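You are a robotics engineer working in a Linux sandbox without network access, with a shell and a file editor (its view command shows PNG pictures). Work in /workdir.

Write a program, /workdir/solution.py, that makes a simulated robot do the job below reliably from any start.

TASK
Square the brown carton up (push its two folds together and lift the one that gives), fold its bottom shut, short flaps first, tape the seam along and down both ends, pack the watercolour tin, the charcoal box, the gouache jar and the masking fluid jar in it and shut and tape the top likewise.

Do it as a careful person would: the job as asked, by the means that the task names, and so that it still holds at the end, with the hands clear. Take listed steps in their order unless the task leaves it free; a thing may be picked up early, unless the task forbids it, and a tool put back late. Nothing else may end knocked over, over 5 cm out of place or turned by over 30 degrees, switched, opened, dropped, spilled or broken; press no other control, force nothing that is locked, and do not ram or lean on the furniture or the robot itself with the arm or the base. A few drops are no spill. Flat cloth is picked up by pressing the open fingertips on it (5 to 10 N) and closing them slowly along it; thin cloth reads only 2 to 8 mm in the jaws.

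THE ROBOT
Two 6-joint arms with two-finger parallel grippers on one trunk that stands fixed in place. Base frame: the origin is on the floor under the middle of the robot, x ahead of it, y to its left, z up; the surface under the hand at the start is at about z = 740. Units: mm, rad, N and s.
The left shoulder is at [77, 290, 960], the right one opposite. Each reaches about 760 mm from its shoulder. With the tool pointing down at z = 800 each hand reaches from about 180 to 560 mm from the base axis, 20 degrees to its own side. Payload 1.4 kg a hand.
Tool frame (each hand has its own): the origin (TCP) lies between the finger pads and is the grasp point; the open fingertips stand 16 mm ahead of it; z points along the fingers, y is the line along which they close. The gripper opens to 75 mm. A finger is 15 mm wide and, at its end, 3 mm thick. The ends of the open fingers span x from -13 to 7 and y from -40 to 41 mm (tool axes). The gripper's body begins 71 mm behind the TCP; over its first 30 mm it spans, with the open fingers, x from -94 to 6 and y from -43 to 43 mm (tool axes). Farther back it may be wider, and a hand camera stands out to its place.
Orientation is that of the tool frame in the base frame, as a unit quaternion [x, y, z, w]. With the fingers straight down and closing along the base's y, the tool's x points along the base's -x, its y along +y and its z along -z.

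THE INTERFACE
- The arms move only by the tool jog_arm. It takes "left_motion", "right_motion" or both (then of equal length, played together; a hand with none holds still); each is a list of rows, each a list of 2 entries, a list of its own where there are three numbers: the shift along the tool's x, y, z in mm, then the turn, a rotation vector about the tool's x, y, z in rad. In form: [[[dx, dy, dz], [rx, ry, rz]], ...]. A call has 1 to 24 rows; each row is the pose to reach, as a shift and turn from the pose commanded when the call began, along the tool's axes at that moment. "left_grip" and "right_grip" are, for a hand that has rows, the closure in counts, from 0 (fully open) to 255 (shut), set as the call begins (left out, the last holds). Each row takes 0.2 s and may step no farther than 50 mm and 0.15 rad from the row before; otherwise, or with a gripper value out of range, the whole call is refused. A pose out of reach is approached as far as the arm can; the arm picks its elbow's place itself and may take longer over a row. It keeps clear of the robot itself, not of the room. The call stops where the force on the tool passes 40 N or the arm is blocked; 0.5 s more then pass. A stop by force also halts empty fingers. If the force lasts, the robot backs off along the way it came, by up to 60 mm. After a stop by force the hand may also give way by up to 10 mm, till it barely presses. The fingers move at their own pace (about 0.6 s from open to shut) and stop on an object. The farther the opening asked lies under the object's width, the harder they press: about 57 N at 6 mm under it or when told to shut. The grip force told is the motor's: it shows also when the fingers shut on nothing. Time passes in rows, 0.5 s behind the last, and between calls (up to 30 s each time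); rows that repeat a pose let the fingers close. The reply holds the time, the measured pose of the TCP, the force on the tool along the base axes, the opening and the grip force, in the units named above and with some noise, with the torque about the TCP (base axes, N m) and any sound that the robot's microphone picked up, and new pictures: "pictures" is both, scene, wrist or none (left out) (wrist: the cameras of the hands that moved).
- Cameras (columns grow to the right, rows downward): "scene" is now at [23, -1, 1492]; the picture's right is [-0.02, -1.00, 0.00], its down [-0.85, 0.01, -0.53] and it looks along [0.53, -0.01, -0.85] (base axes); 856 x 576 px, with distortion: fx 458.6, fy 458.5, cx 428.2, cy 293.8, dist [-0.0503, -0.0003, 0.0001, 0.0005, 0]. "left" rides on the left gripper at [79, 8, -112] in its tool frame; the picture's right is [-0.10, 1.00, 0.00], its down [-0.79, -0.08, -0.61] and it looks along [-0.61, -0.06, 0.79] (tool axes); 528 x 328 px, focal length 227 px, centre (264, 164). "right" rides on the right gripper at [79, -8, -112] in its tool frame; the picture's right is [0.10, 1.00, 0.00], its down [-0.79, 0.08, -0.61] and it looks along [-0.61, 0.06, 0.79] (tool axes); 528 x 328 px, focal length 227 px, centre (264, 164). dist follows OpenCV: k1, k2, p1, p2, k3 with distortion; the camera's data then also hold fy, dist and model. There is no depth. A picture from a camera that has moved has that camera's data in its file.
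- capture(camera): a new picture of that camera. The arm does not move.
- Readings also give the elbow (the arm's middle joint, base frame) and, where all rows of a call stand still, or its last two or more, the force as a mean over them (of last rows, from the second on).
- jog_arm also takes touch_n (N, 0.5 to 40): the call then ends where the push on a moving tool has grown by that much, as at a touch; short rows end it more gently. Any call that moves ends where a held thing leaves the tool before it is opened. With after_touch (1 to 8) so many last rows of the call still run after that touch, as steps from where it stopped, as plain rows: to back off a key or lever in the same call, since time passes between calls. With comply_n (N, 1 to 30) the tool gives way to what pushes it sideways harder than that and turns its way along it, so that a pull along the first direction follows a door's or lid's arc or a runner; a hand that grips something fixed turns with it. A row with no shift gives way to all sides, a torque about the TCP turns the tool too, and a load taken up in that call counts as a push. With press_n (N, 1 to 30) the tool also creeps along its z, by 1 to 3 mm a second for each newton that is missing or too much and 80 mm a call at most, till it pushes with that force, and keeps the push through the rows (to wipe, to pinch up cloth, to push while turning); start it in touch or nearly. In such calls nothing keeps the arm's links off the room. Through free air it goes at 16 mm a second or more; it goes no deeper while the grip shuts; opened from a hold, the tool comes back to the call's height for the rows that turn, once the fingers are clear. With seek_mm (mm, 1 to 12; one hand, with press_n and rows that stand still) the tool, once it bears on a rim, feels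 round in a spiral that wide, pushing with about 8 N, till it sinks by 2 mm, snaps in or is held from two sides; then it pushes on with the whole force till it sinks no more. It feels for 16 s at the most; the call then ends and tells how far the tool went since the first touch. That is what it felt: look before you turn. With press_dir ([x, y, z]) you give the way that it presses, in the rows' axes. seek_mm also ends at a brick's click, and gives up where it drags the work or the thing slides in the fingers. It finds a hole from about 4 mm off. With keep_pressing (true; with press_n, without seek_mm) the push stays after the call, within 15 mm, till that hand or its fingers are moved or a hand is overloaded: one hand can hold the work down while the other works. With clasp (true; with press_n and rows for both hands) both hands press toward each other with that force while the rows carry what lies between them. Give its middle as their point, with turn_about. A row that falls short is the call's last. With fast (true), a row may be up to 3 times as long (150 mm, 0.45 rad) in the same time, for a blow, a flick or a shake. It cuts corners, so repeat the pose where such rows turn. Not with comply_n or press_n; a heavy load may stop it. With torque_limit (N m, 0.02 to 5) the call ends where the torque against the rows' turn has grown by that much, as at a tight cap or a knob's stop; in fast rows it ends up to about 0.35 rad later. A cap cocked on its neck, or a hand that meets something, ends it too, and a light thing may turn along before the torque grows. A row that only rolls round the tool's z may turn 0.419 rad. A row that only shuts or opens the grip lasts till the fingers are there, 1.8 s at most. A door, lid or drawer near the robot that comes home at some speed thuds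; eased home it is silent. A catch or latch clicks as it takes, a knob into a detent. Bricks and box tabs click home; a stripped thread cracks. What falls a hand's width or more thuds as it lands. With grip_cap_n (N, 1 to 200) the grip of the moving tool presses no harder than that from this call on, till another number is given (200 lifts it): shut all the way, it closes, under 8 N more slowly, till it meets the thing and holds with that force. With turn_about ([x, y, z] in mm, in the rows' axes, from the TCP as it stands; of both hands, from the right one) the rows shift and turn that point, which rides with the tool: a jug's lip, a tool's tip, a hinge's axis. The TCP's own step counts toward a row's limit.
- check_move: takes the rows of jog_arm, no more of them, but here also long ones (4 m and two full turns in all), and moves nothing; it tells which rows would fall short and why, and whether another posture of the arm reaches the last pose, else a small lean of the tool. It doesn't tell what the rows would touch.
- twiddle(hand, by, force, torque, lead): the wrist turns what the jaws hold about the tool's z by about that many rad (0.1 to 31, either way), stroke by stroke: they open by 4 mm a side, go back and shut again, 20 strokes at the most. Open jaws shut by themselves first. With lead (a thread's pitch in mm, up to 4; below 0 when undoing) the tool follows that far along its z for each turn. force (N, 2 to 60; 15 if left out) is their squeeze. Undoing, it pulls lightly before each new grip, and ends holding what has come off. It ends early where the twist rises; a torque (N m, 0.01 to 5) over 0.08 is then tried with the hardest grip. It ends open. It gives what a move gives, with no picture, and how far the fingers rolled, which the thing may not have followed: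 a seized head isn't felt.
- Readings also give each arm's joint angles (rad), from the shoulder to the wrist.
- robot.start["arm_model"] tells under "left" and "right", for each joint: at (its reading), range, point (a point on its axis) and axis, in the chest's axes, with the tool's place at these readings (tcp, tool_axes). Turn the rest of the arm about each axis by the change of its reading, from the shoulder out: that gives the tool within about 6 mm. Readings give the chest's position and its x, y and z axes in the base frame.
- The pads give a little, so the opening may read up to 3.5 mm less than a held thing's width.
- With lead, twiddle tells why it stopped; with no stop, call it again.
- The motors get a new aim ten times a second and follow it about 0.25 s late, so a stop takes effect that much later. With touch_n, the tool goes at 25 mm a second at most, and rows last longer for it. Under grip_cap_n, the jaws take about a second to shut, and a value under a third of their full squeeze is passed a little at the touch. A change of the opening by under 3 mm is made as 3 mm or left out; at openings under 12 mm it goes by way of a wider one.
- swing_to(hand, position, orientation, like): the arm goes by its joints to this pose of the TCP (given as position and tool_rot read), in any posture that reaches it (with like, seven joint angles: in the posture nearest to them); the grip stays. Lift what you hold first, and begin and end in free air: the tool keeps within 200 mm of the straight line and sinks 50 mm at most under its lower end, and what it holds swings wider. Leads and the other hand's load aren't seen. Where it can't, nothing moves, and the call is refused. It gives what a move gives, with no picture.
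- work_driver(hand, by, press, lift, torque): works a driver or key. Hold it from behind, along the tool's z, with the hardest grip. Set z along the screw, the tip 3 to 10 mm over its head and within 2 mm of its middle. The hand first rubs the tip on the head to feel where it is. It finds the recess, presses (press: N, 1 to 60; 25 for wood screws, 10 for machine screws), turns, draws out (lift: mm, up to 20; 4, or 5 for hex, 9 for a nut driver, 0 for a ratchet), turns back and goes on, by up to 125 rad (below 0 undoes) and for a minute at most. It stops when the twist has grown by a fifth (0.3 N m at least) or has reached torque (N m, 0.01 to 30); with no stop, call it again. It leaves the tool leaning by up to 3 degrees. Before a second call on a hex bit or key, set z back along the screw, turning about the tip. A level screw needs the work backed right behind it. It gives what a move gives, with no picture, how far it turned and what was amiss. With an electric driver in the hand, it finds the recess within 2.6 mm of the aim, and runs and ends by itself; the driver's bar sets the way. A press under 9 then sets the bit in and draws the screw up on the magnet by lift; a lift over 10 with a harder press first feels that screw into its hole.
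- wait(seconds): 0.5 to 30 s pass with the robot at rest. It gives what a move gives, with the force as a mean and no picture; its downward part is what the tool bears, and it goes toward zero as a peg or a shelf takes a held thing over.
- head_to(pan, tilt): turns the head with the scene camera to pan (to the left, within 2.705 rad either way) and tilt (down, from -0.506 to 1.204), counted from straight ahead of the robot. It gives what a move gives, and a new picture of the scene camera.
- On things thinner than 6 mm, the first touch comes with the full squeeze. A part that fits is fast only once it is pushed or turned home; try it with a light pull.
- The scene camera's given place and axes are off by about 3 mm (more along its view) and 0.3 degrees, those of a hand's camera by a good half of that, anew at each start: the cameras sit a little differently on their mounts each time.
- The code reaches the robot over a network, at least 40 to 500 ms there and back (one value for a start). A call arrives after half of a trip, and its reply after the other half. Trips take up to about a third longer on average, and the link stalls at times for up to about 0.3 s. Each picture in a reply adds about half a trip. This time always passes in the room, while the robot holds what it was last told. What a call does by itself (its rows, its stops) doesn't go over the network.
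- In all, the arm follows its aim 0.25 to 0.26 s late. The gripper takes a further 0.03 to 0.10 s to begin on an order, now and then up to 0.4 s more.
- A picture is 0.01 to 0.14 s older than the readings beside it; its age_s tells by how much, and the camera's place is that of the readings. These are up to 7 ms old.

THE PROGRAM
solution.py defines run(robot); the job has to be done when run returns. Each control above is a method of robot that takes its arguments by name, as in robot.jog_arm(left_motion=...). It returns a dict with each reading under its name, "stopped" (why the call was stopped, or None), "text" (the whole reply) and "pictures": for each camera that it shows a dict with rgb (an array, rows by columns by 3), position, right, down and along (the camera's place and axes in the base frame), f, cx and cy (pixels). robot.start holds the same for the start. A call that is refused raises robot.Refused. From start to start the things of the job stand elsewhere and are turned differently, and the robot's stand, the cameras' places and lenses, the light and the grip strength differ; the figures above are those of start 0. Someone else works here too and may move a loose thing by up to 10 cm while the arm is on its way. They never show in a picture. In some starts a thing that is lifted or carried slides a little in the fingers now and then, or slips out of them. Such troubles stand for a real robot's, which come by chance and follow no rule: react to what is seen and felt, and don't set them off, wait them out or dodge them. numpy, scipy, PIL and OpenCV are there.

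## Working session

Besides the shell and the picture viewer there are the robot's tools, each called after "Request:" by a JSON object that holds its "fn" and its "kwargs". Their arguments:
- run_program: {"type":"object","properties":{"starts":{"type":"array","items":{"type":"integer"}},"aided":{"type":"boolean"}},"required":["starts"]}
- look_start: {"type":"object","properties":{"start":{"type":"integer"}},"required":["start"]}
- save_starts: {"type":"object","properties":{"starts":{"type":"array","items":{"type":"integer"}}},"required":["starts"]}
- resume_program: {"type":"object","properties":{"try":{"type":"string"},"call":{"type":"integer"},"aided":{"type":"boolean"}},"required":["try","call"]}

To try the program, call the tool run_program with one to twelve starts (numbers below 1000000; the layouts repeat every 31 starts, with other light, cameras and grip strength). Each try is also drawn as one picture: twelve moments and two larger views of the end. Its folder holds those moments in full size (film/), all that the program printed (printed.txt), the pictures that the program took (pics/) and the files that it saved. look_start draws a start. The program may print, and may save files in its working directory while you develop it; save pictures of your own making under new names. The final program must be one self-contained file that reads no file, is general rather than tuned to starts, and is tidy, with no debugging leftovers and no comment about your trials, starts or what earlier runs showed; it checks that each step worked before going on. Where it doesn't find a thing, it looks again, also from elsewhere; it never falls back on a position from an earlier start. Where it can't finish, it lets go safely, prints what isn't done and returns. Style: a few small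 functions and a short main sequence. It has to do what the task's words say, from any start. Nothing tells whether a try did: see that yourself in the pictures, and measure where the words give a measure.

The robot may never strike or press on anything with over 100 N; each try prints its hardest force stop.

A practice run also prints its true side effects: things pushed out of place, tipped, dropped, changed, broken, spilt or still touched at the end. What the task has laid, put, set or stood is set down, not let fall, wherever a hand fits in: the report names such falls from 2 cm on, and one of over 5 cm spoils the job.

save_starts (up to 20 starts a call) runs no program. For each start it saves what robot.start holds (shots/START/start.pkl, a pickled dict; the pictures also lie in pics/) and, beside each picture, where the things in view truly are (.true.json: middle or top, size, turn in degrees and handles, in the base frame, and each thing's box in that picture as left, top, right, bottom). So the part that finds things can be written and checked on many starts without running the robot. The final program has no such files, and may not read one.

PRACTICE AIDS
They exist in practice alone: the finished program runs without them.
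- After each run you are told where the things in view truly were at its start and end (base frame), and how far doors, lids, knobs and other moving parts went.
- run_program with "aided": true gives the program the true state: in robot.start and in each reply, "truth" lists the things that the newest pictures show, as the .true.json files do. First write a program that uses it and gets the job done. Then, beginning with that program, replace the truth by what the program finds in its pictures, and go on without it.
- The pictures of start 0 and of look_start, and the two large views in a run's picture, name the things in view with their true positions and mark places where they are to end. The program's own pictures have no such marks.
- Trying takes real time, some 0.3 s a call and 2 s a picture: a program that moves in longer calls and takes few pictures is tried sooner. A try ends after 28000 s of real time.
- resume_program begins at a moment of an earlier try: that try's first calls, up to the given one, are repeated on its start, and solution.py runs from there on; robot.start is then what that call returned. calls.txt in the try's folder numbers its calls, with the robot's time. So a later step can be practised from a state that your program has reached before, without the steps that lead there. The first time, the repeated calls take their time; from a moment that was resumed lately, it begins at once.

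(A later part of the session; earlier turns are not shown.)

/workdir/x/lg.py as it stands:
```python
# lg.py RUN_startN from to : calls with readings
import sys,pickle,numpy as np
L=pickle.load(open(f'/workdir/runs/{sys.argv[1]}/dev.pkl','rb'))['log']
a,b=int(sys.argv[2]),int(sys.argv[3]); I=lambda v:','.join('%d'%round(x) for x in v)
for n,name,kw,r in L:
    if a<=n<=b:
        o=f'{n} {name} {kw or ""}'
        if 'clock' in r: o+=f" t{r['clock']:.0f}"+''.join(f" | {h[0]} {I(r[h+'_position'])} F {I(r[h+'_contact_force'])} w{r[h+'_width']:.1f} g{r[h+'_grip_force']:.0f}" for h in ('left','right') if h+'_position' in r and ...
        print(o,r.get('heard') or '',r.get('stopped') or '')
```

Request:
{"fn": "run_program", "kwargs": {"starts": [186,189,103,203,205,115,209,212,213,214,215,216], "aided": true}}

```text
start 186: the program ran to its end; ended at 1283 s after 793 calls; force stops 0; side effects: none; picture: runs/083_start186/film.png
truly, at the start (base frame, mm): watercolour tin middle [321.0, 81.0, 751.0], turned -179.0 degrees; brown carton inside top [519.0, -84.0, 813.0], turned -174.0 degrees; charcoal box middle [435.0, 134.0, 753.0], turned 112.0 degrees; gouache jar middle [561.0, 47.0, 761.0], turned -111.0 degrees; masking fluid jar middle [572.0, 207.0, 761.0], turned 158.0 degrees; brown carton back top flap middle [394.0, -229.0, 751.0], turned to 0.0 degrees (shut 90.0, open 0.0); brown carton back wall middle [384.0, -144.0, 751.0], turned to 178.0 degrees (shut 90.0, open 0.0); brown carton right top flap middle [363.0, -229.0, 744.0], turned to -0.0 degrees (shut 90.0, open 0.0); brown carton right wall middle [354.0, -147.0, 744.0], turned to 2.0 degrees (shut 90.0, open 0.0); brown carton back bottom flap middle [375.0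, -58.0, 751.0], turned to 0.0 degrees (shut 90.0, open 0.0); brown carton right bottom flap middle [346.0, -65.0, 744.0], turned to -0.0 degrees (shut 90.0, open 0.0); brown carton front top flap middle [533.0, -214.0, 742.0], turned to 0.0 degrees (shut 90.0, open 0.0); brown carton left top flap middle [562.0, -207.0, 748.0], turned to 0.0 degrees (shut 90.0, open 0.0); brown carton left wall middle [553.0, -125.0, 748.0], turned to 2.0 degrees (shut 90.0, open 0.0); brown carton front bottom flap middle [514.0, -43.0, 742.0], turned to 0.0 degrees (shut 90.0, open 0.0); brown carton left bottom flap middle [544.0, -43.0, 748.0], turned to 0.0 degrees (shut 90.0, open 0.0)
truly, at the end (base frame, mm): frame side middle [372.0, -754.0, 827.0], turned -90.0 degrees; frame side middle [372.0, -821.0, 827.0], turned 90.0 degrees; wooden holder middle [372.0, -788.0, 753.0], turned -90.0 degrees; red tape gun middle [469.0, -518.0, 769.0], turned 9.0 degrees; glazing sheet middle [525.0, -780.0, 808.0], turned -90.0 degrees
truly, parts that move: brown carton back top flap turns from 90 (shut) to 0 (open) degrees: 0 at the start, -1 to 90.4 on the way, 90.2 at the end; brown carton back wall turns from 90 (shut) to 0 (open) degrees: 178 at the start, 45 to 178 on the way, 92.7 at the end; brown carton right top flap turns from 90 (shut) to 0 (open) degrees: -0 at the start, -112.1 to 164.2 on the way, 90.1 at the end; brown carton right wall turns from 90 (shut) to 0 (open) degrees: 2 at the start, 2 to 135 on the way, 87.3 at the end; brown carton back bottom flap turns from 90 (shut) to 0 (open) degrees: 0 at the start, 0 to 90.3 on the way, 90 at the end; brown carton right bottom flap turns from 90 (shut) to 0 (open) degrees: -0 at the start, -0.1 to 162.7 on the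 way, 89.7 at the end; brown carton front top flap turns from 90 (shut) to 0 (open) degrees: 0 at the start, -1.7 to 90.4 on the way, 90.3 at the end; brown carton left top flap turns from 90 (shut) to 0 (open) degrees: 0 at the start, -115.1 to 160.7 on the way, 90 at the end
DONE cpu 63

start 189: the program ran to its end; ended at 1397 s after 751 calls; force stops 0; side effects: none; picture: runs/083_start189/film.png
truly, at the start (base frame, mm): brown carton middle [334.0, -238.0, 742.0], turned -86.0 degrees; watercolour tin middle [335.0, -62.0, 751.0], turned -63.0 degrees; brown carton inside top [290.0, -241.0, 813.0], turned -86.0 degrees; charcoal box middle [326.0, 83.0, 753.0], turned 130.0 degrees; gouache jar middle [553.0, 99.0, 761.0], turned 163.0 degrees; masking fluid jar middle [517.0, -80.0, 761.0], turned -9.0 degrees; brown carton left wall middle [332.0, -208.0, 748.0], turned to 2.0 degrees (shut 90.0, open 0.0); brown carton left bottom flap middle [250.0, -214.0, 748.0], turned to 0.0 degrees (shut 90.0, open 0.0); brown carton front bottom flap middle [248.0, -244.0, 742.0], turned to 0.0 degrees (shut 90.0, open 0.0); brown carton left top flap middle [414.0, -203.0, 748.0], turned to 0.0 degrees (shut 90.0, open 0.0); brown carton front top flap middle [420.0, -233.0, 742.0], turned to 0.0 degrees (shut 90.0, open 0.0); brown carton back wall middle [344.0, -378.0, 751.0], turned to 178.0 degrees (shut 90.0, open 0.0); brown carton back bottom flap middle [258.0, -384.0, 751.0], turned to 0.0 degrees (shut 90.0, open 0.0); brown carton back top flap middle [430.0, -372.0, 751.0], turned to 0.0 degrees (shut 90.0, open 0.0); carton leaflet middle [686.0, -213.0, 873.0], turned -96.0 degrees
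truly, at the end (base frame, mm): red tape gun middle [445.0, -616.0, 769.0], turned 11.0 degrees; frame side middle [372.0, -854.0, 827.0], turned -90.0 degrees; wooden holder middle [372.0, -888.0, 753.0], turned -90.0 degrees
truly, parts that move: brown carton left wall turns from 90 (shut) to 0 (open) degrees: 2 at the start, 2 to 135 on the way, 87.4 at the end; brown carton left bottom flap turns from 90 (shut) to 0 (open) degrees: 0 at the start, 0 to 163.2 on the way, 89.7 at the end; brown carton front bottom flap turns from 90 (shut) to 0 (open) degrees: 0 at the start, 0 to 90.4 on the way, 90 at the end; brown carton left top flap turns from 90 (shut) to 0 (open) degrees: 0 at the start, -115.5 to 162.3 on the way, 91 at the end; brown carton front top flap turns from 90 (shut) to 0 (open) degrees: 0 at the start, -1.4 to 90.4 on the way, 90.3 at the end; brown carton back wall turns from 90 (shut) to 0 (open) degrees: 178 at the start, 45 to 178 on the way, 92.6 at the end; brown carton back bottom flap turns from 90 (shut) to 0 (open) degrees: 0 at the start, 0 to 90.4 on the way, 89.9 at the end; brown carton back top flap turns from 90 (shut) to 0 (open) degrees: 0 at the start, -1.5 to 90.4 on the way, 90.1 at the end
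DONE cpu 60

start 103: the program ran to its end; ended at 1206 s after 765 calls; force stops 0; side effects: none; picture: runs/083_start103/film.png
truly, at the start (base frame, mm): brown carton middle [395.0, -116.0, 742.0], turned -74.0 degrees; watercolour tin middle [441.0, 97.0, 751.0], turned -102.0 degrees; brown carton inside top [352.0, -128.0, 813.0], turned -74.0 degrees; charcoal box middle [318.0, 196.0, 753.0], turned 33.0 degrees; gouache jar middle [550.0, 72.0, 761.0], turned -10.0 degrees; masking fluid jar middle [614.0, 151.0, 761.0], turned -50.0 degrees; brown carton left bottom flap middle [308.0, -110.0, 748.0], turned to 0.0 degrees (shut 90.0, open 0.0); brown carton front bottom flap middle [312.0, -140.0, 742.0], turned to 0.0 degrees (shut 90.0, open 0.0); brown carton left wall middle [387.0, -87.0, 748.0], turned to 2.0 degrees (shut 90.0, open 0.0); brown carton back bottom flap middle [352.0, -274.0, 751.0], turned to 0.0 degrees (shut 90.0, open 0.0); brown carton back wall middle [434.0, -250.0, 751.0], turned to 178.0 degrees (shut 90.0, open 0.0); brown carton left top flap middle [466.0, -64.0, 748.0], turned to 0.0 degrees (shut 90.0, open 0.0); brown carton front top flap middle [478.0, -91.0, 742.0], turned to 0.0 degrees (shut 90.0, open 0.0); brown carton back top flap middle [517.0, -226.0, 751.0], turned to 0.0 degrees (shut 90.0, open 0.0)
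truly, at the end (base frame, mm): frame side middle [372.0, -704.0, 827.0], turned -90.0 degrees; frame side middle [372.0, -771.0, 827.0], turned 90.0 degrees; wooden holder middle [372.0, -737.0, 753.0], turned -90.0 degrees; glazing sheet middle [525.0, -730.0, 808.0], turned -90.0 degrees; red tape gun middle [495.0, -507.0, 769.0], turned 9.0 degrees; small picture middle [585.0, -730.0, 808.0], turned -90.0 degrees; slotted stand middle [557.0, -730.0, 754.0], turned -90.0 degrees
truly, parts that move: brown carton left bottom flap turns from 90 (shut) to 0 (open) degrees: 0 at the start, 0 to 163.2 on the way, 89.7 at the end; brown carton front bottom flap turns from 90 (shut) to 0 (open) degrees: 0 at the start, 0 to 90.3 on the way, 90 at the end; brown carton left wall turns from 90 (shut) to 0 (open) degrees: 2 at the start, 2 to 135 on the way, 87.2 at the end; brown carton back bottom flap turns from 90 (shut) to 0 (open) degrees: 0 at the start, 0 to 90.3 on the way, 90 at the end; brown carton back wall turns from 90 (shut) to 0 (open) degrees: 178 at the start, 45 to 178 on the way, 92.8 at the end; brown carton left top flap turns from 90 (shut) to 0 (open) degrees: 0 at the start, -118.1 to 161.2 on the way, 90 at the end; brown carton front top flap turns from 90 (shut) to 0 (open) degrees: 0 at the start, -1.4 to 90.4 on the way, 90.3 at the end; brown carton back top flap turns from 90 (shut) to 0 (open) degrees: 0 at the start, -1.4 to 90.4 on the way, 90.1 at the end
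DONE cpu 60

start 203: the program ran to its end; ended at 2234 s after 1110 calls; force stops 0; side effects: none; picture: runs/083_start203/film.png
truly, at the start (base frame, mm): brown carton middle [369.0, -176.0, 742.0], turned -98.0 degrees; watercolour tin middle [335.0, 19.0, 751.0], turned -8.0 degrees; brown carton inside top [325.0, -169.0, 813.0], turned -98.0 degrees; charcoal box middle [338.0, 126.0, 753.0], turned -88.0 degrees; gouache jar middle [551.0, -5.0, 761.0], turned -170.0 degrees; masking fluid jar middle [501.0, 92.0, 761.0], turned -116.0 degrees; brown carton left wall middle [373.0, -146.0, 748.0], turned to 2.0 degrees (shut 90.0, open 0.0); brown carton front bottom flap middle [283.0, -163.0, 742.0], turned to 0.0 degrees (shut 90.0, open 0.0); brown carton left bottom flap middle [291.0, -134.0, 748.0], turned to 0.0 degrees (shut 90.0, open 0.0); brown carton back wall middle [349.0, -314.0, 751.0], turned to 178.0 degrees (shut 90.0, open 0.0); brown carton back bottom flap middle [263.0, -302.0, 751.0], turned to 0.0 degrees (shut 90.0, open 0.0); brown carton front top flap middle [454.0, -188.0, 742.0], turned to 0.0 degrees (shut 90.0, open 0.0); brown carton left top flap middle [455.0, -158.0, 748.0], turned to 0.0 degrees (shut 90.0, open 0.0); brown carton back top flap middle [434.0, -327.0, 751.0], turned to 0.0 degrees (shut 90.0, open 0.0); red tape gun middle [483.0, -509.0, 769.0], turned 15.0 degrees
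truly, at the end (base frame, mm): frame side middle [372.0, -804.0, 827.0], turned -90.0 degrees; red tape gun middle [482.0, -514.0, 769.0], turned 15.0 degrees; frame side middle [372.0, -871.0, 827.0], turned 90.0 degrees; wooden holder middle [372.0, -837.0, 753.0], turned -90.0 degrees; glazing sheet middle [525.0, -830.0, 808.0], turned -90.0 degrees
truly, parts that move: brown carton left wall turns from 90 (shut) to 0 (open) degrees: 2 at the start, 2 to 135 on the way, 87.3 at the end; brown carton front bottom flap turns from 90 (shut) to 0 (open) degrees: 0 at the start, 0 to 90.4 on the way, 90 at the end; brown carton left bottom flap turns from 90 (shut) to 0 (open) degrees: 0 at the start, 0 to 161.8 on the way, 89.7 at the end; brown carton back wall turns from 90 (shut) to 0 (open) degrees: 178 at the start, 45 to 178 on the way, 92.7 at the end; brown carton back bottom flap turns from 90 (shut) to 0 (open) degrees: 0 at the start, 0 to 90.4 on the way, 89.9 at the end; brown carton front top flap turns from 90 (shut) to 0 (open) degrees: 0 at the start, -1.4 to 90.4 on the way, 90.3 at the end; brown carton left top flap turns from 90 (shut) to 0 (open) degrees: 0 at the start, -116.3 to 160.6 on the way, 90.5 at the end; brown carton back top flap turns from 90 (shut) to 0 (open) degrees: 0 at the start, -1.1 to 90.4 on the way, 90.1 at the end
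DONE cpu 141

start 205: the program ran to its end; ended at 1395 s after 763 calls; force stops 0; side effects: none; picture: runs/083_start205/film.png
truly, at the start (base frame, mm): brown carton middle [478.0, -99.0, 742.0], turned -86.0 degrees; watercolour tin middle [357.0, 89.0, 751.0], turned 148.0 degrees; brown carton inside top [434.0, -102.0, 813.0], turned -86.0 degrees; charcoal box middle [297.0, 224.0, 753.0], turned -111.0 degrees; gouache jar middle [463.0, 160.0, 761.0], turned -18.0 degrees; masking fluid jar middle [540.0, 230.0, 761.0], turned 96.0 degrees; brown carton left bottom flap middle [394.0, -75.0, 748.0], turned to 0.0 degrees (shut 90.0, open 0.0); brown carton front bottom flap middle [392.0, -105.0, 742.0], turned to 0.0 degrees (shut 90.0, open 0.0); brown carton back bottom flap middle [403.0, -245.0, 751.0], turned to 0.0 degrees (shut 90.0, open 0.0); brown carton left wall middle [476.0, -68.0, 748.0], turned to 2.0 degrees (shut 90.0, open 0.0); brown carton back wall middle [489.0, -238.0, 751.0], turned to 178.0 degrees (shut 90.0, open 0.0); brown carton left top flap middle [558.0, -62.0, 748.0], turned to 0.0 degrees (shut 90.0, open 0.0); brown carton front top flap middle [564.0, -92.0, 742.0], turned to 0.0 degrees (shut 90.0, open 0.0); brown carton back top flap middle [575.0, -232.0, 751.0], turned to 0.0 degrees (shut 90.0, open 0.0); red tape gun middle [408.0, -454.0, 769.0], turned 0.0 degrees; carton leaflet middle [738.0, -195.0, 873.0], turned -80.0 degrees
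truly, at the end (base frame, mm): frame side middle [322.0, -704.0, 827.0], turned -90.0 degrees; frame side middle [322.0, -771.0, 827.0], turned 90.0 degrees; wooden holder middle [322.0, -737.0, 753.0], turned -90.0 degrees; red tape gun middle [409.0, -456.0, 769.0], turned 0.0 degrees; glazing sheet middle [475.0, -730.0, 808.0], turned -90.0 degrees; small picture middle [535.0, -730.0, 808.0], turned -90.0 degrees; slotted stand middle [507.0, -730.0, 754.0], turned -90.0 degrees
truly, parts that move: brown carton left bottom flap turns from 90 (shut) to 0 (open) degrees: 0 at the start, 0 to 164.5 on the way, 89.7 at the end; brown carton front bottom flap turns from 90 (shut) to 0 (open) degrees: 0 at the start, 0 to 90.4 on the way, 90 at the end; brown carton back bottom flap turns from 90 (shut) to 0 (open) degrees: 0 at the start, 0 to 90.4 on the way, 90 at the end; brown carton left wall turns from 90 (shut) to 0 (open) degrees: 2 at the start, 2 to 135 on the way, 87.2 at the end; brown carton back wall turns from 90 (shut) to 0 (open) degrees: 178 at the start, 45 to 178 on the way, 92.8 at the end; brown carton left top flap turns from 90 (shut) to 0 (open) degrees: 0 at the start, -116.4 to 162.1 on the way, 90.9 at the end; brown carton front top flap turns from 90 (shut) to 0 (open) degrees: 0 at the start, -1.5 to 90.4 on the way, 90.3 at the end; brown carton back top flap turns from 90 (shut) to 0 (open) degrees: 0 at the start, -1.3 to 90.4 on the way, 90.1 at the end
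DONE cpu 64

start 115: the program ran to its end; ended at 1455 s after 820 calls; force stops 0; side effects: none; picture: runs/083_start115/film.png
truly, at the start (base frame, mm): watercolour tin middle [430.0, -40.0, 751.0], turned 110.0 degrees; brown carton inside top [472.0, -252.0, 813.0], turned -99.0 degrees; charcoal box middle [424.0, 65.0, 753.0], turned 76.0 degrees; gouache jar middle [679.0, -34.0, 761.0], turned 64.0 degrees; masking fluid jar middle [593.0, -72.0, 761.0], turned 43.0 degrees; brown carton front bottom flap middle [431.0, -246.0, 742.0], turned to 0.0 degrees (shut 90.0, open 0.0); brown carton left bottom flap middle [439.0, -217.0, 748.0], turned to 0.0 degrees (shut 90.0, open 0.0); brown carton back bottom flap middle [410.0, -384.0, 751.0], turned to 0.0 degrees (shut 90.0, open 0.0); brown carton left wall middle [520.0, -229.0, 748.0], turned to 2.0 degrees (shut 90.0, open 0.0); brown carton back wall middle [495.0, -397.0, 751.0], turned to 178.0 degrees (shut 90.0, open 0.0); brown carton left top flap middle [602.0, -241.0, 748.0], turned to 0.0 degrees (shut 90.0, open 0.0); brown carton front top flap middle [601.0, -272.0, 742.0], turned to 0.0 degrees (shut 90.0, open 0.0); brown carton back top flap middle [581.0, -410.0, 751.0], turned to 0.0 degrees (shut 90.0, open 0.0)
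truly, at the end (base frame, mm): charcoal box middle [406.0, -151.0, 760.0], turned -128.0 degrees; frame side middle [472.0, -854.0, 827.0], turned -90.0 degrees; red tape gun middle [558.0, -604.0, 769.0], turned 21.0 degrees
truly, parts that move: brown carton front bottom flap turns from 90 (shut) to 0 (open) degrees: 0 at the start, 0 to 90.4 on the way, 90 at the end; brown carton left bottom flap turns from 90 (shut) to 0 (open) degrees: 0 at the start, 0 to 164.3 on the way, 89.7 at the end; brown carton back bottom flap turns from 90 (shut) to 0 (open) degrees: 0 at the start, 0 to 90.4 on the way, 89.9 at the end; brown carton left wall turns from 90 (shut) to 0 (open) degrees: 2 at the start, 2 to 135 on the way, 87.8 at the end; brown carton back wall turns from 90 (shut) to 0 (open) degrees: 178 at the start, 45 to 178 on the way, 92.2 at the end; brown carton left top flap turns from 90 (shut) to 0 (open) degrees: 0 at the start, -113.3 to 162 on the way, 91 at the end; brown carton front top flap turns from 90 (shut) to 0 (open) degrees: 0 at the start, -1.7 to 90.4 on the way, 90.4 at the end; brown carton back top flap turns from 90 (shut) to 0 (open) degrees: 0 at the start, -1.1 to 90.4 on the way, 90.2 at the end
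DONE cpu 63

start 209: the program ran to its end; ended at 756 s after 378 calls; force stops 0; side effects: none; picture: runs/083_start209/film.png
truly, at the start (base frame, mm): watercolour tin middle [421.0, 26.0, 751.0], turned -104.0 degrees; brown carton inside top [476.0, -145.0, 813.0], turned -109.0 degrees; charcoal box middle [434.0, 170.0, 753.0], turned -88.0 degrees; gouache jar middle [537.0, 68.0, 761.0], turned -62.0 degrees; masking fluid jar middle [549.0, 199.0, 761.0], turned 154.0 degrees; brown carton front bottom flap middle [437.0, -132.0, 742.0], turned to 0.0 degrees (shut 90.0, open 0.0); brown carton left bottom flap middle [450.0, -104.0, 748.0], turned to 0.0 degrees (shut 90.0, open 0.0); brown carton back bottom flap middle [391.0, -264.0, 751.0], turned to 0.0 degrees (shut 90.0, open 0.0); brown carton right bottom flap middle [385.0, -294.0, 744.0], turned to -0.0 degrees (shut 90.0, open 0.0); brown carton left wall middle [528.0, -131.0, 748.0], turned to 2.0 degrees (shut 90.0, open 0.0); brown carton back wall middle [472.0, -292.0, 751.0], turned to 178.0 degrees (shut 90.0, open 0.0); brown carton left top flap middle [606.0, -158.0, 748.0], turned to 0.0 degrees (shut 90.0, open 0.0); brown carton front top flap middle [600.0, -188.0, 742.0], turned to 0.0 degrees (shut 90.0, open 0.0); brown carton back top flap middle [554.0, -320.0, 751.0], turned to 0.0 degrees (shut 90.0, open 0.0)
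truly, at the end (base frame, mm): frame side middle [472.0, -754.0, 827.0], turned -90.0 degrees; frame side middle [472.0, -821.0, 827.0], turned 90.0 degrees; wooden holder middle [472.0, -788.0, 753.0], turned -90.0 degrees
truly, parts that move: brown carton front bottom flap turns from 90 (shut) to 0 (open) degrees: 0 at the start, 0 to 90.4 on the way, 90.3 at the end; brown carton left bottom flap turns from 90 (shut) to 0 (open) degrees: 0 at the start, 0 to 162.7 on the way, 91.5 at the end; brown carton back bottom flap turns from 90 (shut) to 0 (open) degrees: 0 at the start, 0 to 90.4 on the way, 90.4 at the end; brown carton right bottom flap turns from 90 (shut) to 0 (open) degrees: -0 at the start, -0 to 164.8 on the way, 91 at the end; brown carton left wall turns from 90 (shut) to 0 (open) degrees: 2 at the start, 2 to 135 on the way, 87.4 at the end; brown carton back wall turns from 90 (shut) to 0 (open) degrees: 178 at the start, 45 to 178 on the way, 92.6 at the end; brown carton left top flap turns from 90 (shut) to 0 (open) degrees: 0 at the start, -2.3 to 1 on the way, -0.7 at the end; brown carton front top flap turns from 90 (shut) to 0 (open) degrees: 0 at the start, -2.4 to 1.8 on the way, 0.5 at the end
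ERR Trouble("the tape gun can't be found") ['experiment:2135', 'job:2130', 'attempt:1935', 'tape_seam:1799', 'take_gun:1682', 'move_thing:1158', 'approach:909', 'find:894'] cpu 33

start 212: the program ran to its end; ended at 1267 s after 755 calls; force stops 0; side effects: none; picture: runs/083_start212/film.png
truly, at the start (base frame, mm): watercolour tin middle [426.0, 112.0, 751.0], turned 55.0 degrees; brown carton inside top [481.0, -69.0, 813.0], turned -121.0 degrees; charcoal box middle [302.0, 169.0, 753.0], turned -164.0 degrees; gouache jar middle [584.0, 148.0, 761.0], turned -58.0 degrees; masking fluid jar middle [407.0, 220.0, 761.0], turned 148.0 degrees; brown carton back bottom flap middle [374.0, -168.0, 751.0], turned to 0.0 degrees (shut 90.0, open 0.0); brown carton right bottom flap middle [362.0, -196.0, 744.0], turned to -0.0 degrees (shut 90.0, open 0.0); brown carton back wall middle [449.0, -212.0, 751.0], turned to 178.0 degrees (shut 90.0, open 0.0); brown carton front bottom flap middle [445.0, -48.0, 742.0], turned to 0.0 degrees (shut 90.0, open 0.0); brown carton left bottom flap middle [464.0, -24.0, 748.0], turned to 0.0 degrees (shut 90.0, open 0.0); brown carton back top flap middle [523.0, -256.0, 751.0], turned to 0.0 degrees (shut 90.0, open 0.0); brown carton left wall middle [535.0, -66.0, 748.0], turned to 2.0 degrees (shut 90.0, open 0.0); brown carton front top flap middle [594.0, -136.0, 742.0], turned to 0.0 degrees (shut 90.0, open 0.0); brown carton left top flap middle [606.0, -108.0, 748.0], turned to 0.0 degrees (shut 90.0, open 0.0); red tape gun middle [444.0, -459.0, 769.0], turned 1.0 degrees
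truly, at the end (base frame, mm): gouache jar middle [432.0, -26.0, 790.0], turned 116.0 degrees; masking fluid jar middle [392.0, -70.0, 794.0], turned 139.0 degrees; frame side middle [372.0, -704.0, 827.0], turned -90.0 degrees; frame side middle [372.0, -771.0, 827.0], turned 90.0 degrees; wooden holder middle [372.0, -737.0, 753.0], turned -90.0 degrees; red tape gun middle [467.0, -445.0, 769.0], turned 115.0 degrees; glazing sheet middle [525.0, -730.0, 808.0], turned -90.0 degrees; small picture middle [585.0, -730.0, 808.0], turned -90.0 degrees; slotted stand middle [557.0, -730.0, 754.0], turned -90.0 degrees
truly, parts that move: brown carton back bottom flap turns from 90 (shut) to 0 (open) degrees: 0 at the start, 0 to 90.4 on the way, 90 at the end; brown carton right bottom flap turns from 90 (shut) to 0 (open) degrees: -0 at the start, -0 to 162.6 on the way, 89.7 at the end; brown carton back wall turns from 90 (shut) to 0 (open) degrees: 178 at the start, 45 to 178 on the way, 91.2 at the end; brown carton front bottom flap turns from 90 (shut) to 0 (open) degrees: 0 at the start, 0 to 90.4 on the way, 90.1 at the end; brown carton left bottom flap turns from 90 (shut) to 0 (open) degrees: 0 at the start, 0 to 164.3 on the way, 89.7 at the end; brown carton back top flap turns from 90 (shut) to 0 (open) degrees: 0 at the start, -1.2 to 90.4 on the way, 90.1 at the end; brown carton left wall turns from 90 (shut) to 0 (open) degrees: 2 at the start, 2 to 135 on the way, 88.8 at the end; brown carton front top flap turns from 90 (shut) to 0 (open) degrees: 0 at the start, -1.4 to 90.4 on the way, 90.3 at the end
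ERR Trouble('no hand can move the tape gun') ['experiment:2135', 'job:2130', 'attempt:1935', 'tape_seam:1799', 'take_gun:1682', 'move_thing:1158', 'approach:902', 'choose:1154'] cpu 62

start 213: the program ran to its end; ended at 278 s after 193 calls; force stops 0; side effects: none; picture: runs/083_start213/film.png
truly, at the start (base frame, mm): brown carton middle [511.0, -28.0, 742.0], turned -99.0 degrees; watercolour tin middle [401.0, 261.0, 751.0], turned 52.0 degrees; brown carton inside top [467.0, -21.0, 813.0], turned -99.0 degrees; charcoal box middle [662.0, 229.0, 753.0], turned -99.0 degrees; gouache jar middle [543.0, 241.0, 761.0], turned -160.0 degrees; masking fluid jar middle [499.0, 330.0, 761.0], turned 160.0 degrees; brown carton front bottom flap middle [426.0, -15.0, 742.0], turned to 0.0 degrees (shut 90.0, open 0.0); brown carton left bottom flap middle [434.0, 15.0, 748.0], turned to 0.0 degrees (shut 90.0, open 0.0); brown carton back bottom flap middle [405.0, -153.0, 751.0], turned to 0.0 degrees (shut 90.0, open 0.0); brown carton left wall middle [516.0, 2.0, 748.0], turned to 2.0 degrees (shut 90.0, open 0.0); brown carton back wall middle [490.0, -166.0, 751.0], turned to 178.0 degrees (shut 90.0, open 0.0); brown carton left top flap middle [597.0, -10.0, 748.0], turned to 0.0 degrees (shut 90.0, open 0.0); brown carton front top flap middle [597.0, -41.0, 742.0], turned to 0.0 degrees (shut 90.0, open 0.0); brown carton back top flap middle [576.0, -179.0, 751.0], turned to 0.0 degrees (shut 90.0, open 0.0)
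truly, at the end (base frame, mm): brown carton middle [359.0, -102.0, 861.0], turned -35.0 degrees; charcoal box middle [662.0, 229.0, 753.0], turned -99.0 degrees; gouache jar middle [543.0, 241.0, 761.0], turned -160.0 degrees; frame side middle [422.0, -654.0, 827.0], turned -90.0 degrees; frame side middle [422.0, -721.0, 827.0], turned 90.0 degrees; wooden holder middle [422.0, -687.0, 753.0], turned -90.0 degrees; glazing sheet middle [575.0, -680.0, 808.0], turned -90.0 degrees; red tape gun middle [516.0, -416.0, 769.0], turned 10.0 degrees
truly, parts that move: brown carton front bottom flap turns from 90 (shut) to 0 (open) degrees: 0 at the start, 0 to 90.3 on the way, 50.1 at the end; brown carton left bottom flap turns from 90 (shut) to 0 (open) degrees: 0 at the start, 0 to 164.3 on the way, 89.8 at the end; brown carton back bottom flap turns from 90 (shut) to 0 (open) degrees: 0 at the start, 0 to 90.3 on the way, 48.4 at the end; brown carton left wall turns from 90 (shut) to 0 (open) degrees: 2 at the start, 2 to 135 on the way, 87.2 at the end; brown carton back wall turns from 90 (shut) to 0 (open) degrees: 178 at the start, 45 to 178 on the way, 92.8 at the end; brown carton left top flap turns from 90 (shut) to 0 (open) degrees: 0 at the start, 0 to 1.7 on the way, 1.1 at the end; brown carton front top flap turns from 90 (shut) to 0 (open) degrees: 0 at the start, -1.3 to 4 on the way, 0.3 at the end; brown carton back top flap turns from 90 (shut) to 0 (open) degrees: 0 at the start, -0.3 to 1.6 on the way, 0.9 at the end
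ERR Trouble('no hand can move the tape gun') ['experiment:2135', 'job:2130', 'attempt:1935', 'tape_seam:1799', 'take_gun:1682', 'move_thing:1158', 'approach:902', 'choose:1154'] cpu 14

start 214: the program ran to its end; ended at 619 s after 386 calls; force stops 0; side effects: none; picture: runs/083_start214/film.png
truly, at the start (base frame, mm): watercolour tin middle [405.0, 167.0, 751.0], turned -110.0 degrees; brown carton inside top [318.0, -32.0, 813.0], turned -113.0 degrees; charcoal box middle [283.0, 213.0, 753.0], turned -156.0 degrees; gouache jar middle [521.0, 62.0, 761.0], turned 105.0 degrees; masking fluid jar middle [554.0, 148.0, 761.0], turned 13.0 degrees; brown carton back bottom flap middle [226.0, -145.0, 751.0], turned to 0.0 degrees (shut 90.0, open 0.0); brown carton front bottom flap middle [279.0, -16.0, 742.0], turned to 0.0 degrees (shut 90.0, open 0.0); brown carton back wall middle [305.0, -178.0, 751.0], turned to 178.0 degrees (shut 90.0, open 0.0); brown carton left bottom flap middle [294.0, 10.0, 748.0], turned to 0.0 degrees (shut 90.0, open 0.0); brown carton left wall middle [371.0, -21.0, 748.0], turned to 2.0 degrees (shut 90.0, open 0.0); brown carton back top flap middle [385.0, -212.0, 751.0], turned to 0.0 degrees (shut 90.0, open 0.0); brown carton front top flap middle [439.0, -82.0, 742.0], turned to 0.0 degrees (shut 90.0, open 0.0); brown carton left top flap middle [447.0, -53.0, 748.0], turned to 0.0 degrees (shut 90.0, open 0.0)
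truly, at the end (base frame, mm): brown carton inside top [421.0, -68.0, 906.0], turned -38.0 degrees; frame side middle [322.0, -704.0, 827.0], turned -90.0 degrees; frame side middle [322.0, -771.0, 827.0], turned 90.0 degrees; wooden holder middle [322.0, -737.0, 753.0], turned -90.0 degrees; red tape gun middle [431.0, -393.0, 769.0], turned -175.0 degrees; glazing sheet middle [475.0, -730.0, 808.0], turned -90.0 degrees; small picture middle [535.0, -730.0, 808.0], turned -90.0 degrees; slotted stand middle [507.0, -730.0, 754.0], turned -90.0 degrees
truly, parts that move: brown carton back bottom flap turns from 90 (shut) to 0 (open) degrees: 0 at the start, 0 to 90.4 on the way, 90.2 at the end; brown carton front bottom flap turns from 90 (shut) to 0 (open) degrees: 0 at the start, 0 to 90.3 on the way, 90.3 at the end; brown carton back wall turns from 90 (shut) to 0 (open) degrees: 178 at the start, 45 to 178 on the way, 92.7 at the end; brown carton left bottom flap turns from 90 (shut) to 0 (open) degrees: 0 at the start, 0 to 162.3 on the way, 90 at the end; brown carton left wall turns from 90 (shut) to 0 (open) degrees: 2 at the start, 2 to 135 on the way, 87.3 at the end; brown carton back top flap turns from 90 (shut) to 0 (open) degrees: 0 at the start, 0 to 1.5 on the way, 1.2 at the end; brown carton front top flap turns from 90 (shut) to 0 (open) degrees: 0 at the start, -1.6 to 2.1 on the way, 1.3 at the end; brown carton left top flap turns from 90 (shut) to 0 (open) degrees: 0 at the start, 0 to 3.4 on the way, 1 at the end
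ERR Trouble('no hand can move the tape gun') ['experiment:2135', 'job:2130', 'attempt:1935', 'tape_seam:1799', 'take_gun:1682', 'move_thing:1158', 'approach:902', 'choose:1154'] cpu 33

start 215: the program ran to its end; ended at 259 s after 147 calls; force stops 0; side effects: none; picture: runs/083_start215/film.png
truly, at the start (base frame, mm): brown carton middle [424.0, -136.0, 742.0], turned -55.0 degrees; watercolour tin middle [379.0, 74.0, 751.0], turned -19.0 degrees; brown carton inside top [388.0, -162.0, 813.0], turned -55.0 degrees; charcoal box middle [500.0, 85.0, 753.0], turned -69.0 degrees; gouache jar middle [505.0, 186.0, 761.0], turned -91.0 degrees; masking fluid jar middle [422.0, 186.0, 761.0], turned 106.0 degrees; brown carton left bottom flap middle [340.0, -159.0, 748.0], turned to 0.0 degrees (shut 90.0, open 0.0); brown carton left wall middle [407.0, -111.0, 748.0], turned to 2.0 degrees (shut 90.0, open 0.0); brown carton front bottom flap middle [354.0, -186.0, 742.0], turned to 0.0 degrees (shut 90.0, open 0.0); brown carton left top flap middle [475.0, -64.0, 748.0], turned to 0.0 degrees (shut 90.0, open 0.0); brown carton front top flap middle [495.0, -86.0, 742.0], turned to 0.0 degrees (shut 90.0, open 0.0); brown carton back bottom flap middle [434.0, -300.0, 751.0], turned to 0.0 degrees (shut 90.0, open 0.0); brown carton back wall middle [505.0, -250.0, 751.0], turned to 178.0 degrees (shut 90.0, open 0.0); brown carton back top flap middle [576.0, -201.0, 751.0], turned to 0.0 degrees (shut 90.0, open 0.0)
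truly, at the end (base frame, mm): charcoal box middle [630.0, 216.0, 753.0], turned -91.0 degrees; gouache jar middle [505.0, 186.0, 761.0], turned -91.0 degrees; brown carton right wall middle [311.0, -229.0, 813.0], turned to 85.3 degrees (shut 90.0, open 0.0); brown carton right bottom flap middle [229.0, -231.0, 813.0], turned to 0.4 degrees (shut 90.0, open 0.0); brown carton right top flap middle [394.0, -226.0, 813.0], turned to -0.0 degrees (shut 90.0, open 0.0); brown carton back wall middle [308.0, -133.0, 885.0], turned to 94.7 degrees (shut 90.0, open 0.0); brown carton back bottom flap middle [222.0, -135.0, 885.0], turned to 0.1 degrees (shut 90.0, open 0.0); brown carton back top flap middle [394.0, -130.0, 885.0], turned to 0.1 degrees (shut 90.0, open 0.0); brown carton left wall middle [305.0, -25.0, 814.0], turned to 85.3 degrees (shut 90.0, open 0.0); brown carton left bottom flap middle [222.0, -28.0, 814.0], turned to 0.0 degrees (shut 90.0, open 0.0); brown carton left top flap middle [387.0, -23.0, 814.0], turned to 1.2 degrees (shut 90.0, open 0.0)
truly, parts that move: brown carton left bottom flap turns from 90 (shut) to 0 (open) degrees: 0 at the start, 0 to 0 on the way, 0 at the end; brown carton left wall turns from 90 (shut) to 0 (open) degrees: 2 at the start, 2 to 135 on the way, 85.3 at the end; brown carton front bottom flap turns from 90 (shut) to 0 (open) degrees: 0 at the start, 0 to 0.1 on the way, 0.1 at the end; brown carton left top flap turns from 90 (shut) to 0 (open) degrees: 0 at the start, 0 to 1.9 on the way, 1.2 at the end; brown carton front top flap turns from 90 (shut) to 0 (open) degrees: 0 at the start, 0 to 0.1 on the way, 0.1 at the end; brown carton back bottom flap turns from 90 (shut) to 0 (open) degrees: 0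 at the start, 0 to 0.5 on the way, 0.1 at the end; brown carton back wall turns from 90 (shut) to 0 (open) degrees: 178 at the start, 45 to 178 on the way, 94.7 at the end; brown carton back top flap turns from 90 (shut) to 0 (open) degrees: 0 at the start, 0 to 0.1 on the way, 0.1 at the end
ERR Trouble('a move ended early: right hand out of reach, approached as far as the arm can') ['experiment:2135', 'job:2130', 'attempt:1932', 'let_go:1918', 'draw_back:1904', 'move:434', 'send:421'] cpu 15

start 216: the program ran to its end; ended at 497 s after 326 calls; force stops 0; side effects: none; picture: runs/083_start216/film.png
truly, at the start (base frame, mm): brown carton middle [552.0, -204.0, 742.0], turned -106.0 degrees; watercolour tin middle [428.0, 28.0, 751.0], turned -4.0 degrees; brown carton inside top [509.0, -192.0, 813.0], turned -106.0 degrees; charcoal box middle [635.0, 84.0, 753.0], turned 107.0 degrees; gouache jar middle [531.0, 120.0, 761.0], turned 71.0 degrees; masking fluid jar middle [642.0, -19.0, 761.0], turned -164.0 degrees; brown carton back bottom flap middle [430.0, -315.0, 751.0], turned to 0.0 degrees (shut 90.0, open 0.0); brown carton front bottom flap middle [469.0, -181.0, 742.0], turned to 0.0 degrees (shut 90.0, open 0.0); brown carton left bottom flap middle [481.0, -153.0, 748.0], turned to 0.0 degrees (shut 90.0, open 0.0); brown carton back wall middle [513.0, -339.0, 751.0], turned to 178.0 degrees (shut 90.0, open 0.0); brown carton left wall middle [560.0, -175.0, 748.0], turned to 2.0 degrees (shut 90.0, open 0.0); brown carton back top flap middle [596.0, -363.0, 751.0], turned to 0.0 degrees (shut 90.0, open 0.0); brown carton front top flap middle [635.0, -228.0, 742.0], turned to 0.0 degrees (shut 90.0, open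 0.0); brown carton left top flap middle [639.0, -198.0, 748.0], turned to 0.0 degrees (shut 90.0, open 0.0)
truly, at the end (base frame, mm): brown carton inside top [420.0, -129.0, 906.0], turned -30.0 degrees; masking fluid jar middle [642.0, -19.0, 761.0], turned -164.0 degrees; frame side middle [472.0, -804.0, 827.0], turned -90.0 degrees; frame side middle [472.0, -871.0, 827.0], turned 90.0 degrees; wooden holder middle [472.0, -837.0, 753.0], turned -90.0 degrees
truly, parts that move: brown carton back bottom flap turns from 90 (shut) to 0 (open) degrees: 0 at the start, -1.5 to 90.4 on the way, 90.3 at the end; brown carton front bottom flap turns from 90 (shut) to 0 (open) degrees: 0 at the start, -1.5 to 90.4 on the way, 90.3 at the end; brown carton left bottom flap turns from 90 (shut) to 0 (open) degrees: 0 at the start, 0 to 164.7 on the way, 90.4 at the end; brown carton back wall turns from 90 (shut) to 0 (open) degrees: 178 at the start, 45 to 178 on the way, 92.8 at the end; brown carton left wall turns from 90 (shut) to 0 (open) degrees: 2 at the start, 2 to 135 on the way, 87.2 at the end; brown carton back top flap turns from 90 (shut) to 0 (open) degrees: 0 at the start, -0.2 to 1.2 on the way, 1.2 at the end; brown carton front top flap turns from 90 (shut) to 0 (open) degrees: 0 at the start, -1.6 to 3.7 on the way, 0.8 at the end; brown carton left top flap turns from 90 (shut) to 0 (open) degrees: 0 at the start, 0 to 2.8 on the way, 1 at the end
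ERR Trouble('no hand can move the tape gun') ['experiment:2135', 'job:2130', 'attempt:1935', 'tape_seam:1799', 'take_gun:1682', 'move_thing:1158', 'approach:902', 'choose:1154'] cpu 23
```

```bash
cd /workdir; for s in 186 189 103 203 205 115 209 212 213 214 215 216; do echo "== $s"; grep -E "^STEP|Trouble|MOVED" runs/083_start$s/log.txt | awk '/^STEP/{s=$2" "$3;next}{print s" :: "$0}' | cut -c1-150; done; cd x; python3 t29.py '083_start*' | grep SLIP
```

```text
== 186
== 189
13 pack :: Trouble: a move ended early: stopped in row 1 (left hand): the held thing left the tool; the commanded pose is now the measured one.
== 103
== 203
1 square_up :: Trouble: a move ended early: left hand out of reach, approached as far as the arm can.
1 square_up ::   MOVED ('gouache jar', (np.float64(21.017304039262868), np.float64(0.0)))
1 square_up :: Trouble: the gouache jar isn't in the fingers.
1 square_up ::   MOVED ('gouache jar', (np.float64(34.13528645879424), np.float64(0.0)))
1 square_up ::   MOVED ('gouache jar', (np.float64(14.551475541960622), np.float64(0.0)))
1 square_up :: Trouble: no hand can move the gouache jar.
1 square_up :: Trouble: the gouache jar isn't in the fingers.
1 square_up :: Trouble: the gouache jar isn't in the fingers.
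1 square_up :: Trouble: the gouache jar isn't in the fingers.
1 square_up :: Trouble: no hand can move the gouache jar.
1 square_up :: Trouble: no hand can move the gouache jar.
1 square_up :: Trouble: the gouache jar isn't in the fingers.
1 square_up :: Trouble: the gouache jar isn't in the fingers.
1 square_up ::   MOVED ('gouache jar', (np.float64(21.96278720891695), np.float64(0.0)))
1 square_up :: Trouble: the gouache jar can't be found.
== 205
== 115
== 209
5 tape_seam :: Trouble: a move ended early: stopped in row 13 (right hand): the held thing left the tool; the commanded pose is now the measured one.
5 tape_seam :: Trouble: the tape gun can't be found.
5 tape_seam :: Trouble: the tape gun can't be found.
5 tape_seam :: Trouble: the tape gun can't be found.
5 tape_seam :: ERR Trouble("the tape gun can't be found") ['experiment:2135', 'job:2130', 'attempt:1935', 'tape_seam:1799', 'take_gun:1682', 'move_thi
== 212
18 tape_seam :: Trouble: a move ended early: stopped in row 6 (right hand): the held thing left the tool; the commanded pose is now the measured one.
18 tape_seam :: Trouble: no hand can move the tape gun.
18 tape_seam :: Trouble: no hand can move the tape gun.
18 tape_seam :: Trouble: no hand can move the tape gun.
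18 tape_seam :: ERR Trouble('no hand can move the tape gun') ['experiment:2135', 'job:2130', 'attempt:1935', 'tape_seam:1799', 'take_gun:1682', 'move_
== 213
5 tape_seam :: Trouble: no hand can move the tape gun.
5 tape_seam :: Trouble: no hand can move the tape gun.
5 tape_seam :: Trouble: no hand can move the tape gun.
5 tape_seam :: Trouble: no hand can move the tape gun.
5 tape_seam :: ERR Trouble('no hand can move the tape gun') ['experiment:2135', 'job:2130', 'attempt:1935', 'tape_seam:1799', 'take_gun:1682', 'move_t
== 214
5 tape_seam :: Trouble: the tape has a gap.
5 tape_seam :: Trouble: a move ended early: stopped in row 8 (right hand): the held thing left the tool; the commanded pose is now the measured one.
5 tape_seam :: Trouble: no hand can move the tape gun.
5 tape_seam :: Trouble: no hand can move the tape gun.
5 tape_seam :: ERR Trouble('no hand can move the tape gun') ['experiment:2135', 'job:2130', 'attempt:1935', 'tape_seam:1799', 'take_gun:1682', 'move_t
== 215
2 tip_over :: Trouble: a move ended early: left hand out of reach, approached as far as the arm can.
2 tip_over :: Trouble: a move ended early: right hand out of reach, approached as far as the arm can.
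2 tip_over :: Trouble: a move ended early: right hand out of reach, approached as far as the arm can.
2 tip_over :: Trouble: a move ended early: right hand out of reach, approached as far as the arm can.
2 tip_over :: ERR Trouble('a move ended early: right hand out of reach, approached as far as the arm can') ['experiment:2135', 'job:2130', 'attempt:19
== 216
5 tape_seam :: Trouble: a move ended early: stopped in row 13 (right hand): the held thing left the tool; the commanded pose is now the measured one.
5 tape_seam ::   MOVED ('tape gun', (np.float64(143.58681097773453), np.float64(2.988504530255318)))
5 tape_seam :: Trouble: the right hand can't reach [ 613. -286.  830.].
5 tape_seam :: Trouble: no hand can move the tape gun.
5 tape_seam :: Trouble: no hand can move the tape gun.
5 tape_seam :: ERR Trouble('no hand can move the tape gun') ['experiment:2135', 'job:2130', 'attempt:1935', 'tape_seam:1799', 'take_gun:1682', 'move_t
083_start189 490 SLIP gouache  dt 3.8 moved -1,0,39 path 39 -> [551.0, 94.0, 761.0] 0
083_start209 285 SLIP red tape dt 118.9 moved 131,319,218 path 2030 -> [626.0, -158.0, 791.0] 90
083_start212 729 SLIP red tape dt 130.5 moved 33,17,70 path 2364 -> [467.0, -445.0, 769.0] 0
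083_start214 368 SLIP red tape dt 27.5 moved 35,55,146 path 195 -> [431.0, -393.0, 769.0] 0
083_start216 296 SLIP red tape dt 109.8 moved 83,120,208 path 2309 -> [572.0, -328.0, 769.0] 0
```

```bash
cd /workdir; grep -vE "judge" runs/083_start215/log.txt | cut -c1-180 | tail -22; cd x; python3 lg.py 083_start215 128 147 | cut -c1-230
```

```text
  square 110 #98 | l p 417,-1,750 off 1,1,-2 deg 1,0,1 F 0,1,7 w 0 | r p 417,-183,883 off -1,6,8 deg 2,0,0 F 2,-1,4 w 6
  square 120 #99 lw:119 [370.0, -118.0, 815.0] -89.0 tilt 1
  square 120 #99 | l p 417,-1,751 off 1,1,-1 deg 0,0,1 F 1,0,4 w 0 | r p 417,-164,873 off -1,8,13 deg 3,0,0 F -1,0,5 w 6
  square 150 #101 lw:135 [372.0, -106.0, 813.0] -89.0 tilt 0
  square 150 #101 | l p 415,110,925 off 1,2,-3 deg 1,0,0 F 0,0,-1 w 0 | r p 419,-123,849 off 2,7,37 deg 6,1,-1 F -1,-5,14 w 6
  carton [421.3 -93.7   0.6  86.8   0.    0.    0.    0.    0. ]
  true #104 lw:85 [373.0, -90.0, 813.0] -89.0 tilt 0
SNAP 2 104 t=194
STEP 2 tip_over 1
  carry 0 #115 | l p 413,23,868 off -3,-2,3 deg 0,0,-1 F 0,9,-3 w 11 | r p 421,-212,872 off 4,2,7 deg 0,-1,0 F 0,-9,-2 w 12
  carry 0 #116 | l p 417,18,895 off -3,-2,-1 deg 0,-1,-1 F -2,8,-3 w 11 | r p 431,-217,908 off 10,2,13 deg 0,-4,1 F 1,-7,-1 w 12
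  carry 0 #117 | l p 415,17,905 off -10,2,-12 deg 1,2,0 F -3,10,-3 w 11 | r p 430,-217,924 off 4,6,7 deg 1,-2,1 F -2,-7,1 w 12
  carry 0 #118 | l p 424,12,918 off -7,3,-10 deg 2,1,0 F -2,10,-2 w 11 | r p 435,-221,936 off 5,7,7 deg 2,-2,1 F -1,-8,1 w 12
  carry 0 #119 | l p 432,8,917 off -3,4,-11 deg 2,0,0 F -4,10,-2 w 11 | r p 438,-226,933 off 3,8,5 deg 3,-1,1 F -3,-8,2 w 12
  carry 0 #120 | l p 447,3,912 off 6,4,-4 deg 1,-2,0 F -3,11,-1 w 11 | r p 444,-232,918 off 3,6,2 deg 2,-1,0 F -2,-9,0 w 12
  carry 0 #121 | l p 455,-5,902 off 9,1,7 deg -1,-3,1 F -2,12,1 w 11 | r p 453,-239,900 off 7,5,5 deg 2,-2,0 F -2,-9,1 w 12
  carry 0 #122 | l p 455,-7,888 off 9,-2,26 deg -4,-1,0 F -1,5,1 w 12 | r p 448,-243,874 off 2,1,12 deg 2,-1,-1 F -1,-7,1 w 12
Trouble: a move ended early: left hand out of reach, approached as far as the arm can.
Trouble: a move ended early: right hand out of reach, approached as far as the arm can.
Trouble: a move ended early: right hand out of reach, approached as far as the arm can.
Trouble: a move ended early: right hand out of reach, approached as far as the arm can.
ERR Trouble('a move ended early: right hand out of reach, approached as far as the arm can') ['experiment:2135', 'job:2130', 'attempt:1932', 'let_go:1918', 'draw_back:1904', 'move:
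128 capture {'camera': 'left'}  
129 capture {'camera': 'right'}  
130 capture {'camera': 'scene'}  
131 capture {'camera': 'scene'}  
132 jog_arm  t238 | l 292,29,921 F 0,-1,0 w12.0 g0 | r 309,-284,913 F 1,-1,0 w12.4 g0  
133 jog_arm  t239 | l 293,28,923 F 0,1,2 w12.0 g0 | r 303,-275,884 F 0,-1,1 w12.4 g0  
134 jog_arm  t240 | l 293,27,924 F 1,0,2 w12.0 g0 | r 307,-276,887 F 0,0,1 w12.4 g0  
135 jog_arm  t242 | l 252,53,971 F 1,0,-1 w12.0 g0 | r 307,-276,887 F 0,-1,1 w12.4 g0  
136 swing_to {'hand': 'left', 'position': [253.53236765670334, 52.22191265905141, 978.6687785240747], 'orientation': [0.11118042868990567, 0.7897877004401604, -0.26644045352876067, 0.541187384584268], 'like': [1.098, -0.627, 0.0, 
137 jog_arm  t245 | l 252,53,972 F 1,1,-2 w12.0 g0 | r 297,-284,896 F 2,1,0 w12.4 g0  
138 jog_arm  t246 | l 252,53,972 F 1,0,0 w12.0 g0 | r 296,-284,896 F 2,1,-2 w12.4 g0  
139 jog_arm  t248 | l 212,79,1020 F 1,0,-1 w12.0 g0 | r 296,-284,896 F 2,2,-1 w12.4 g0  
140 swing_to {'hand': 'left', 'position': [211.6296905067572, 80.12821502136666, 1024.811312913], 'orientation': [0.10704669332598307, 0.7892805715401648, -0.2746961577084722, 0.5386271491276742], 'like': [1.267, -0.937, 0.0, 2.69
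141 jog_arm  t250 | l 212,80,1019 F 1,1,-2 w12.0 g0 | r 295,-284,898 F 3,2,0 w12.4 g0  
142 jog_arm  t252 | l 212,80,1019 F 0,0,0 w12.0 g0 | r 295,-284,899 F 1,1,-1 w12.4 g0  
143 jog_arm  t254 | l 172,104,1059 F 1,0,-1 w12.0 g0 | r 295,-284,899 F 2,0,-2 w12.4 g0  
144 swing_to {'hand': 'left', 'position': [171.89216405497933, 105.36967343272009, 1063.747090933048], 'orientation': [0.10922536725214665, 0.7947033519464979, -0.27092310910972006, 0.5320874650881724], 'like': [1.567, -1.025, 0.0
145 jog_arm  t256 | l 171,104,1059 F 1,1,-2 w12.0 g0 | r 295,-284,899 F 1,0,-2 w12.4 g0  
146 capture {'camera': 'scene'}  
```

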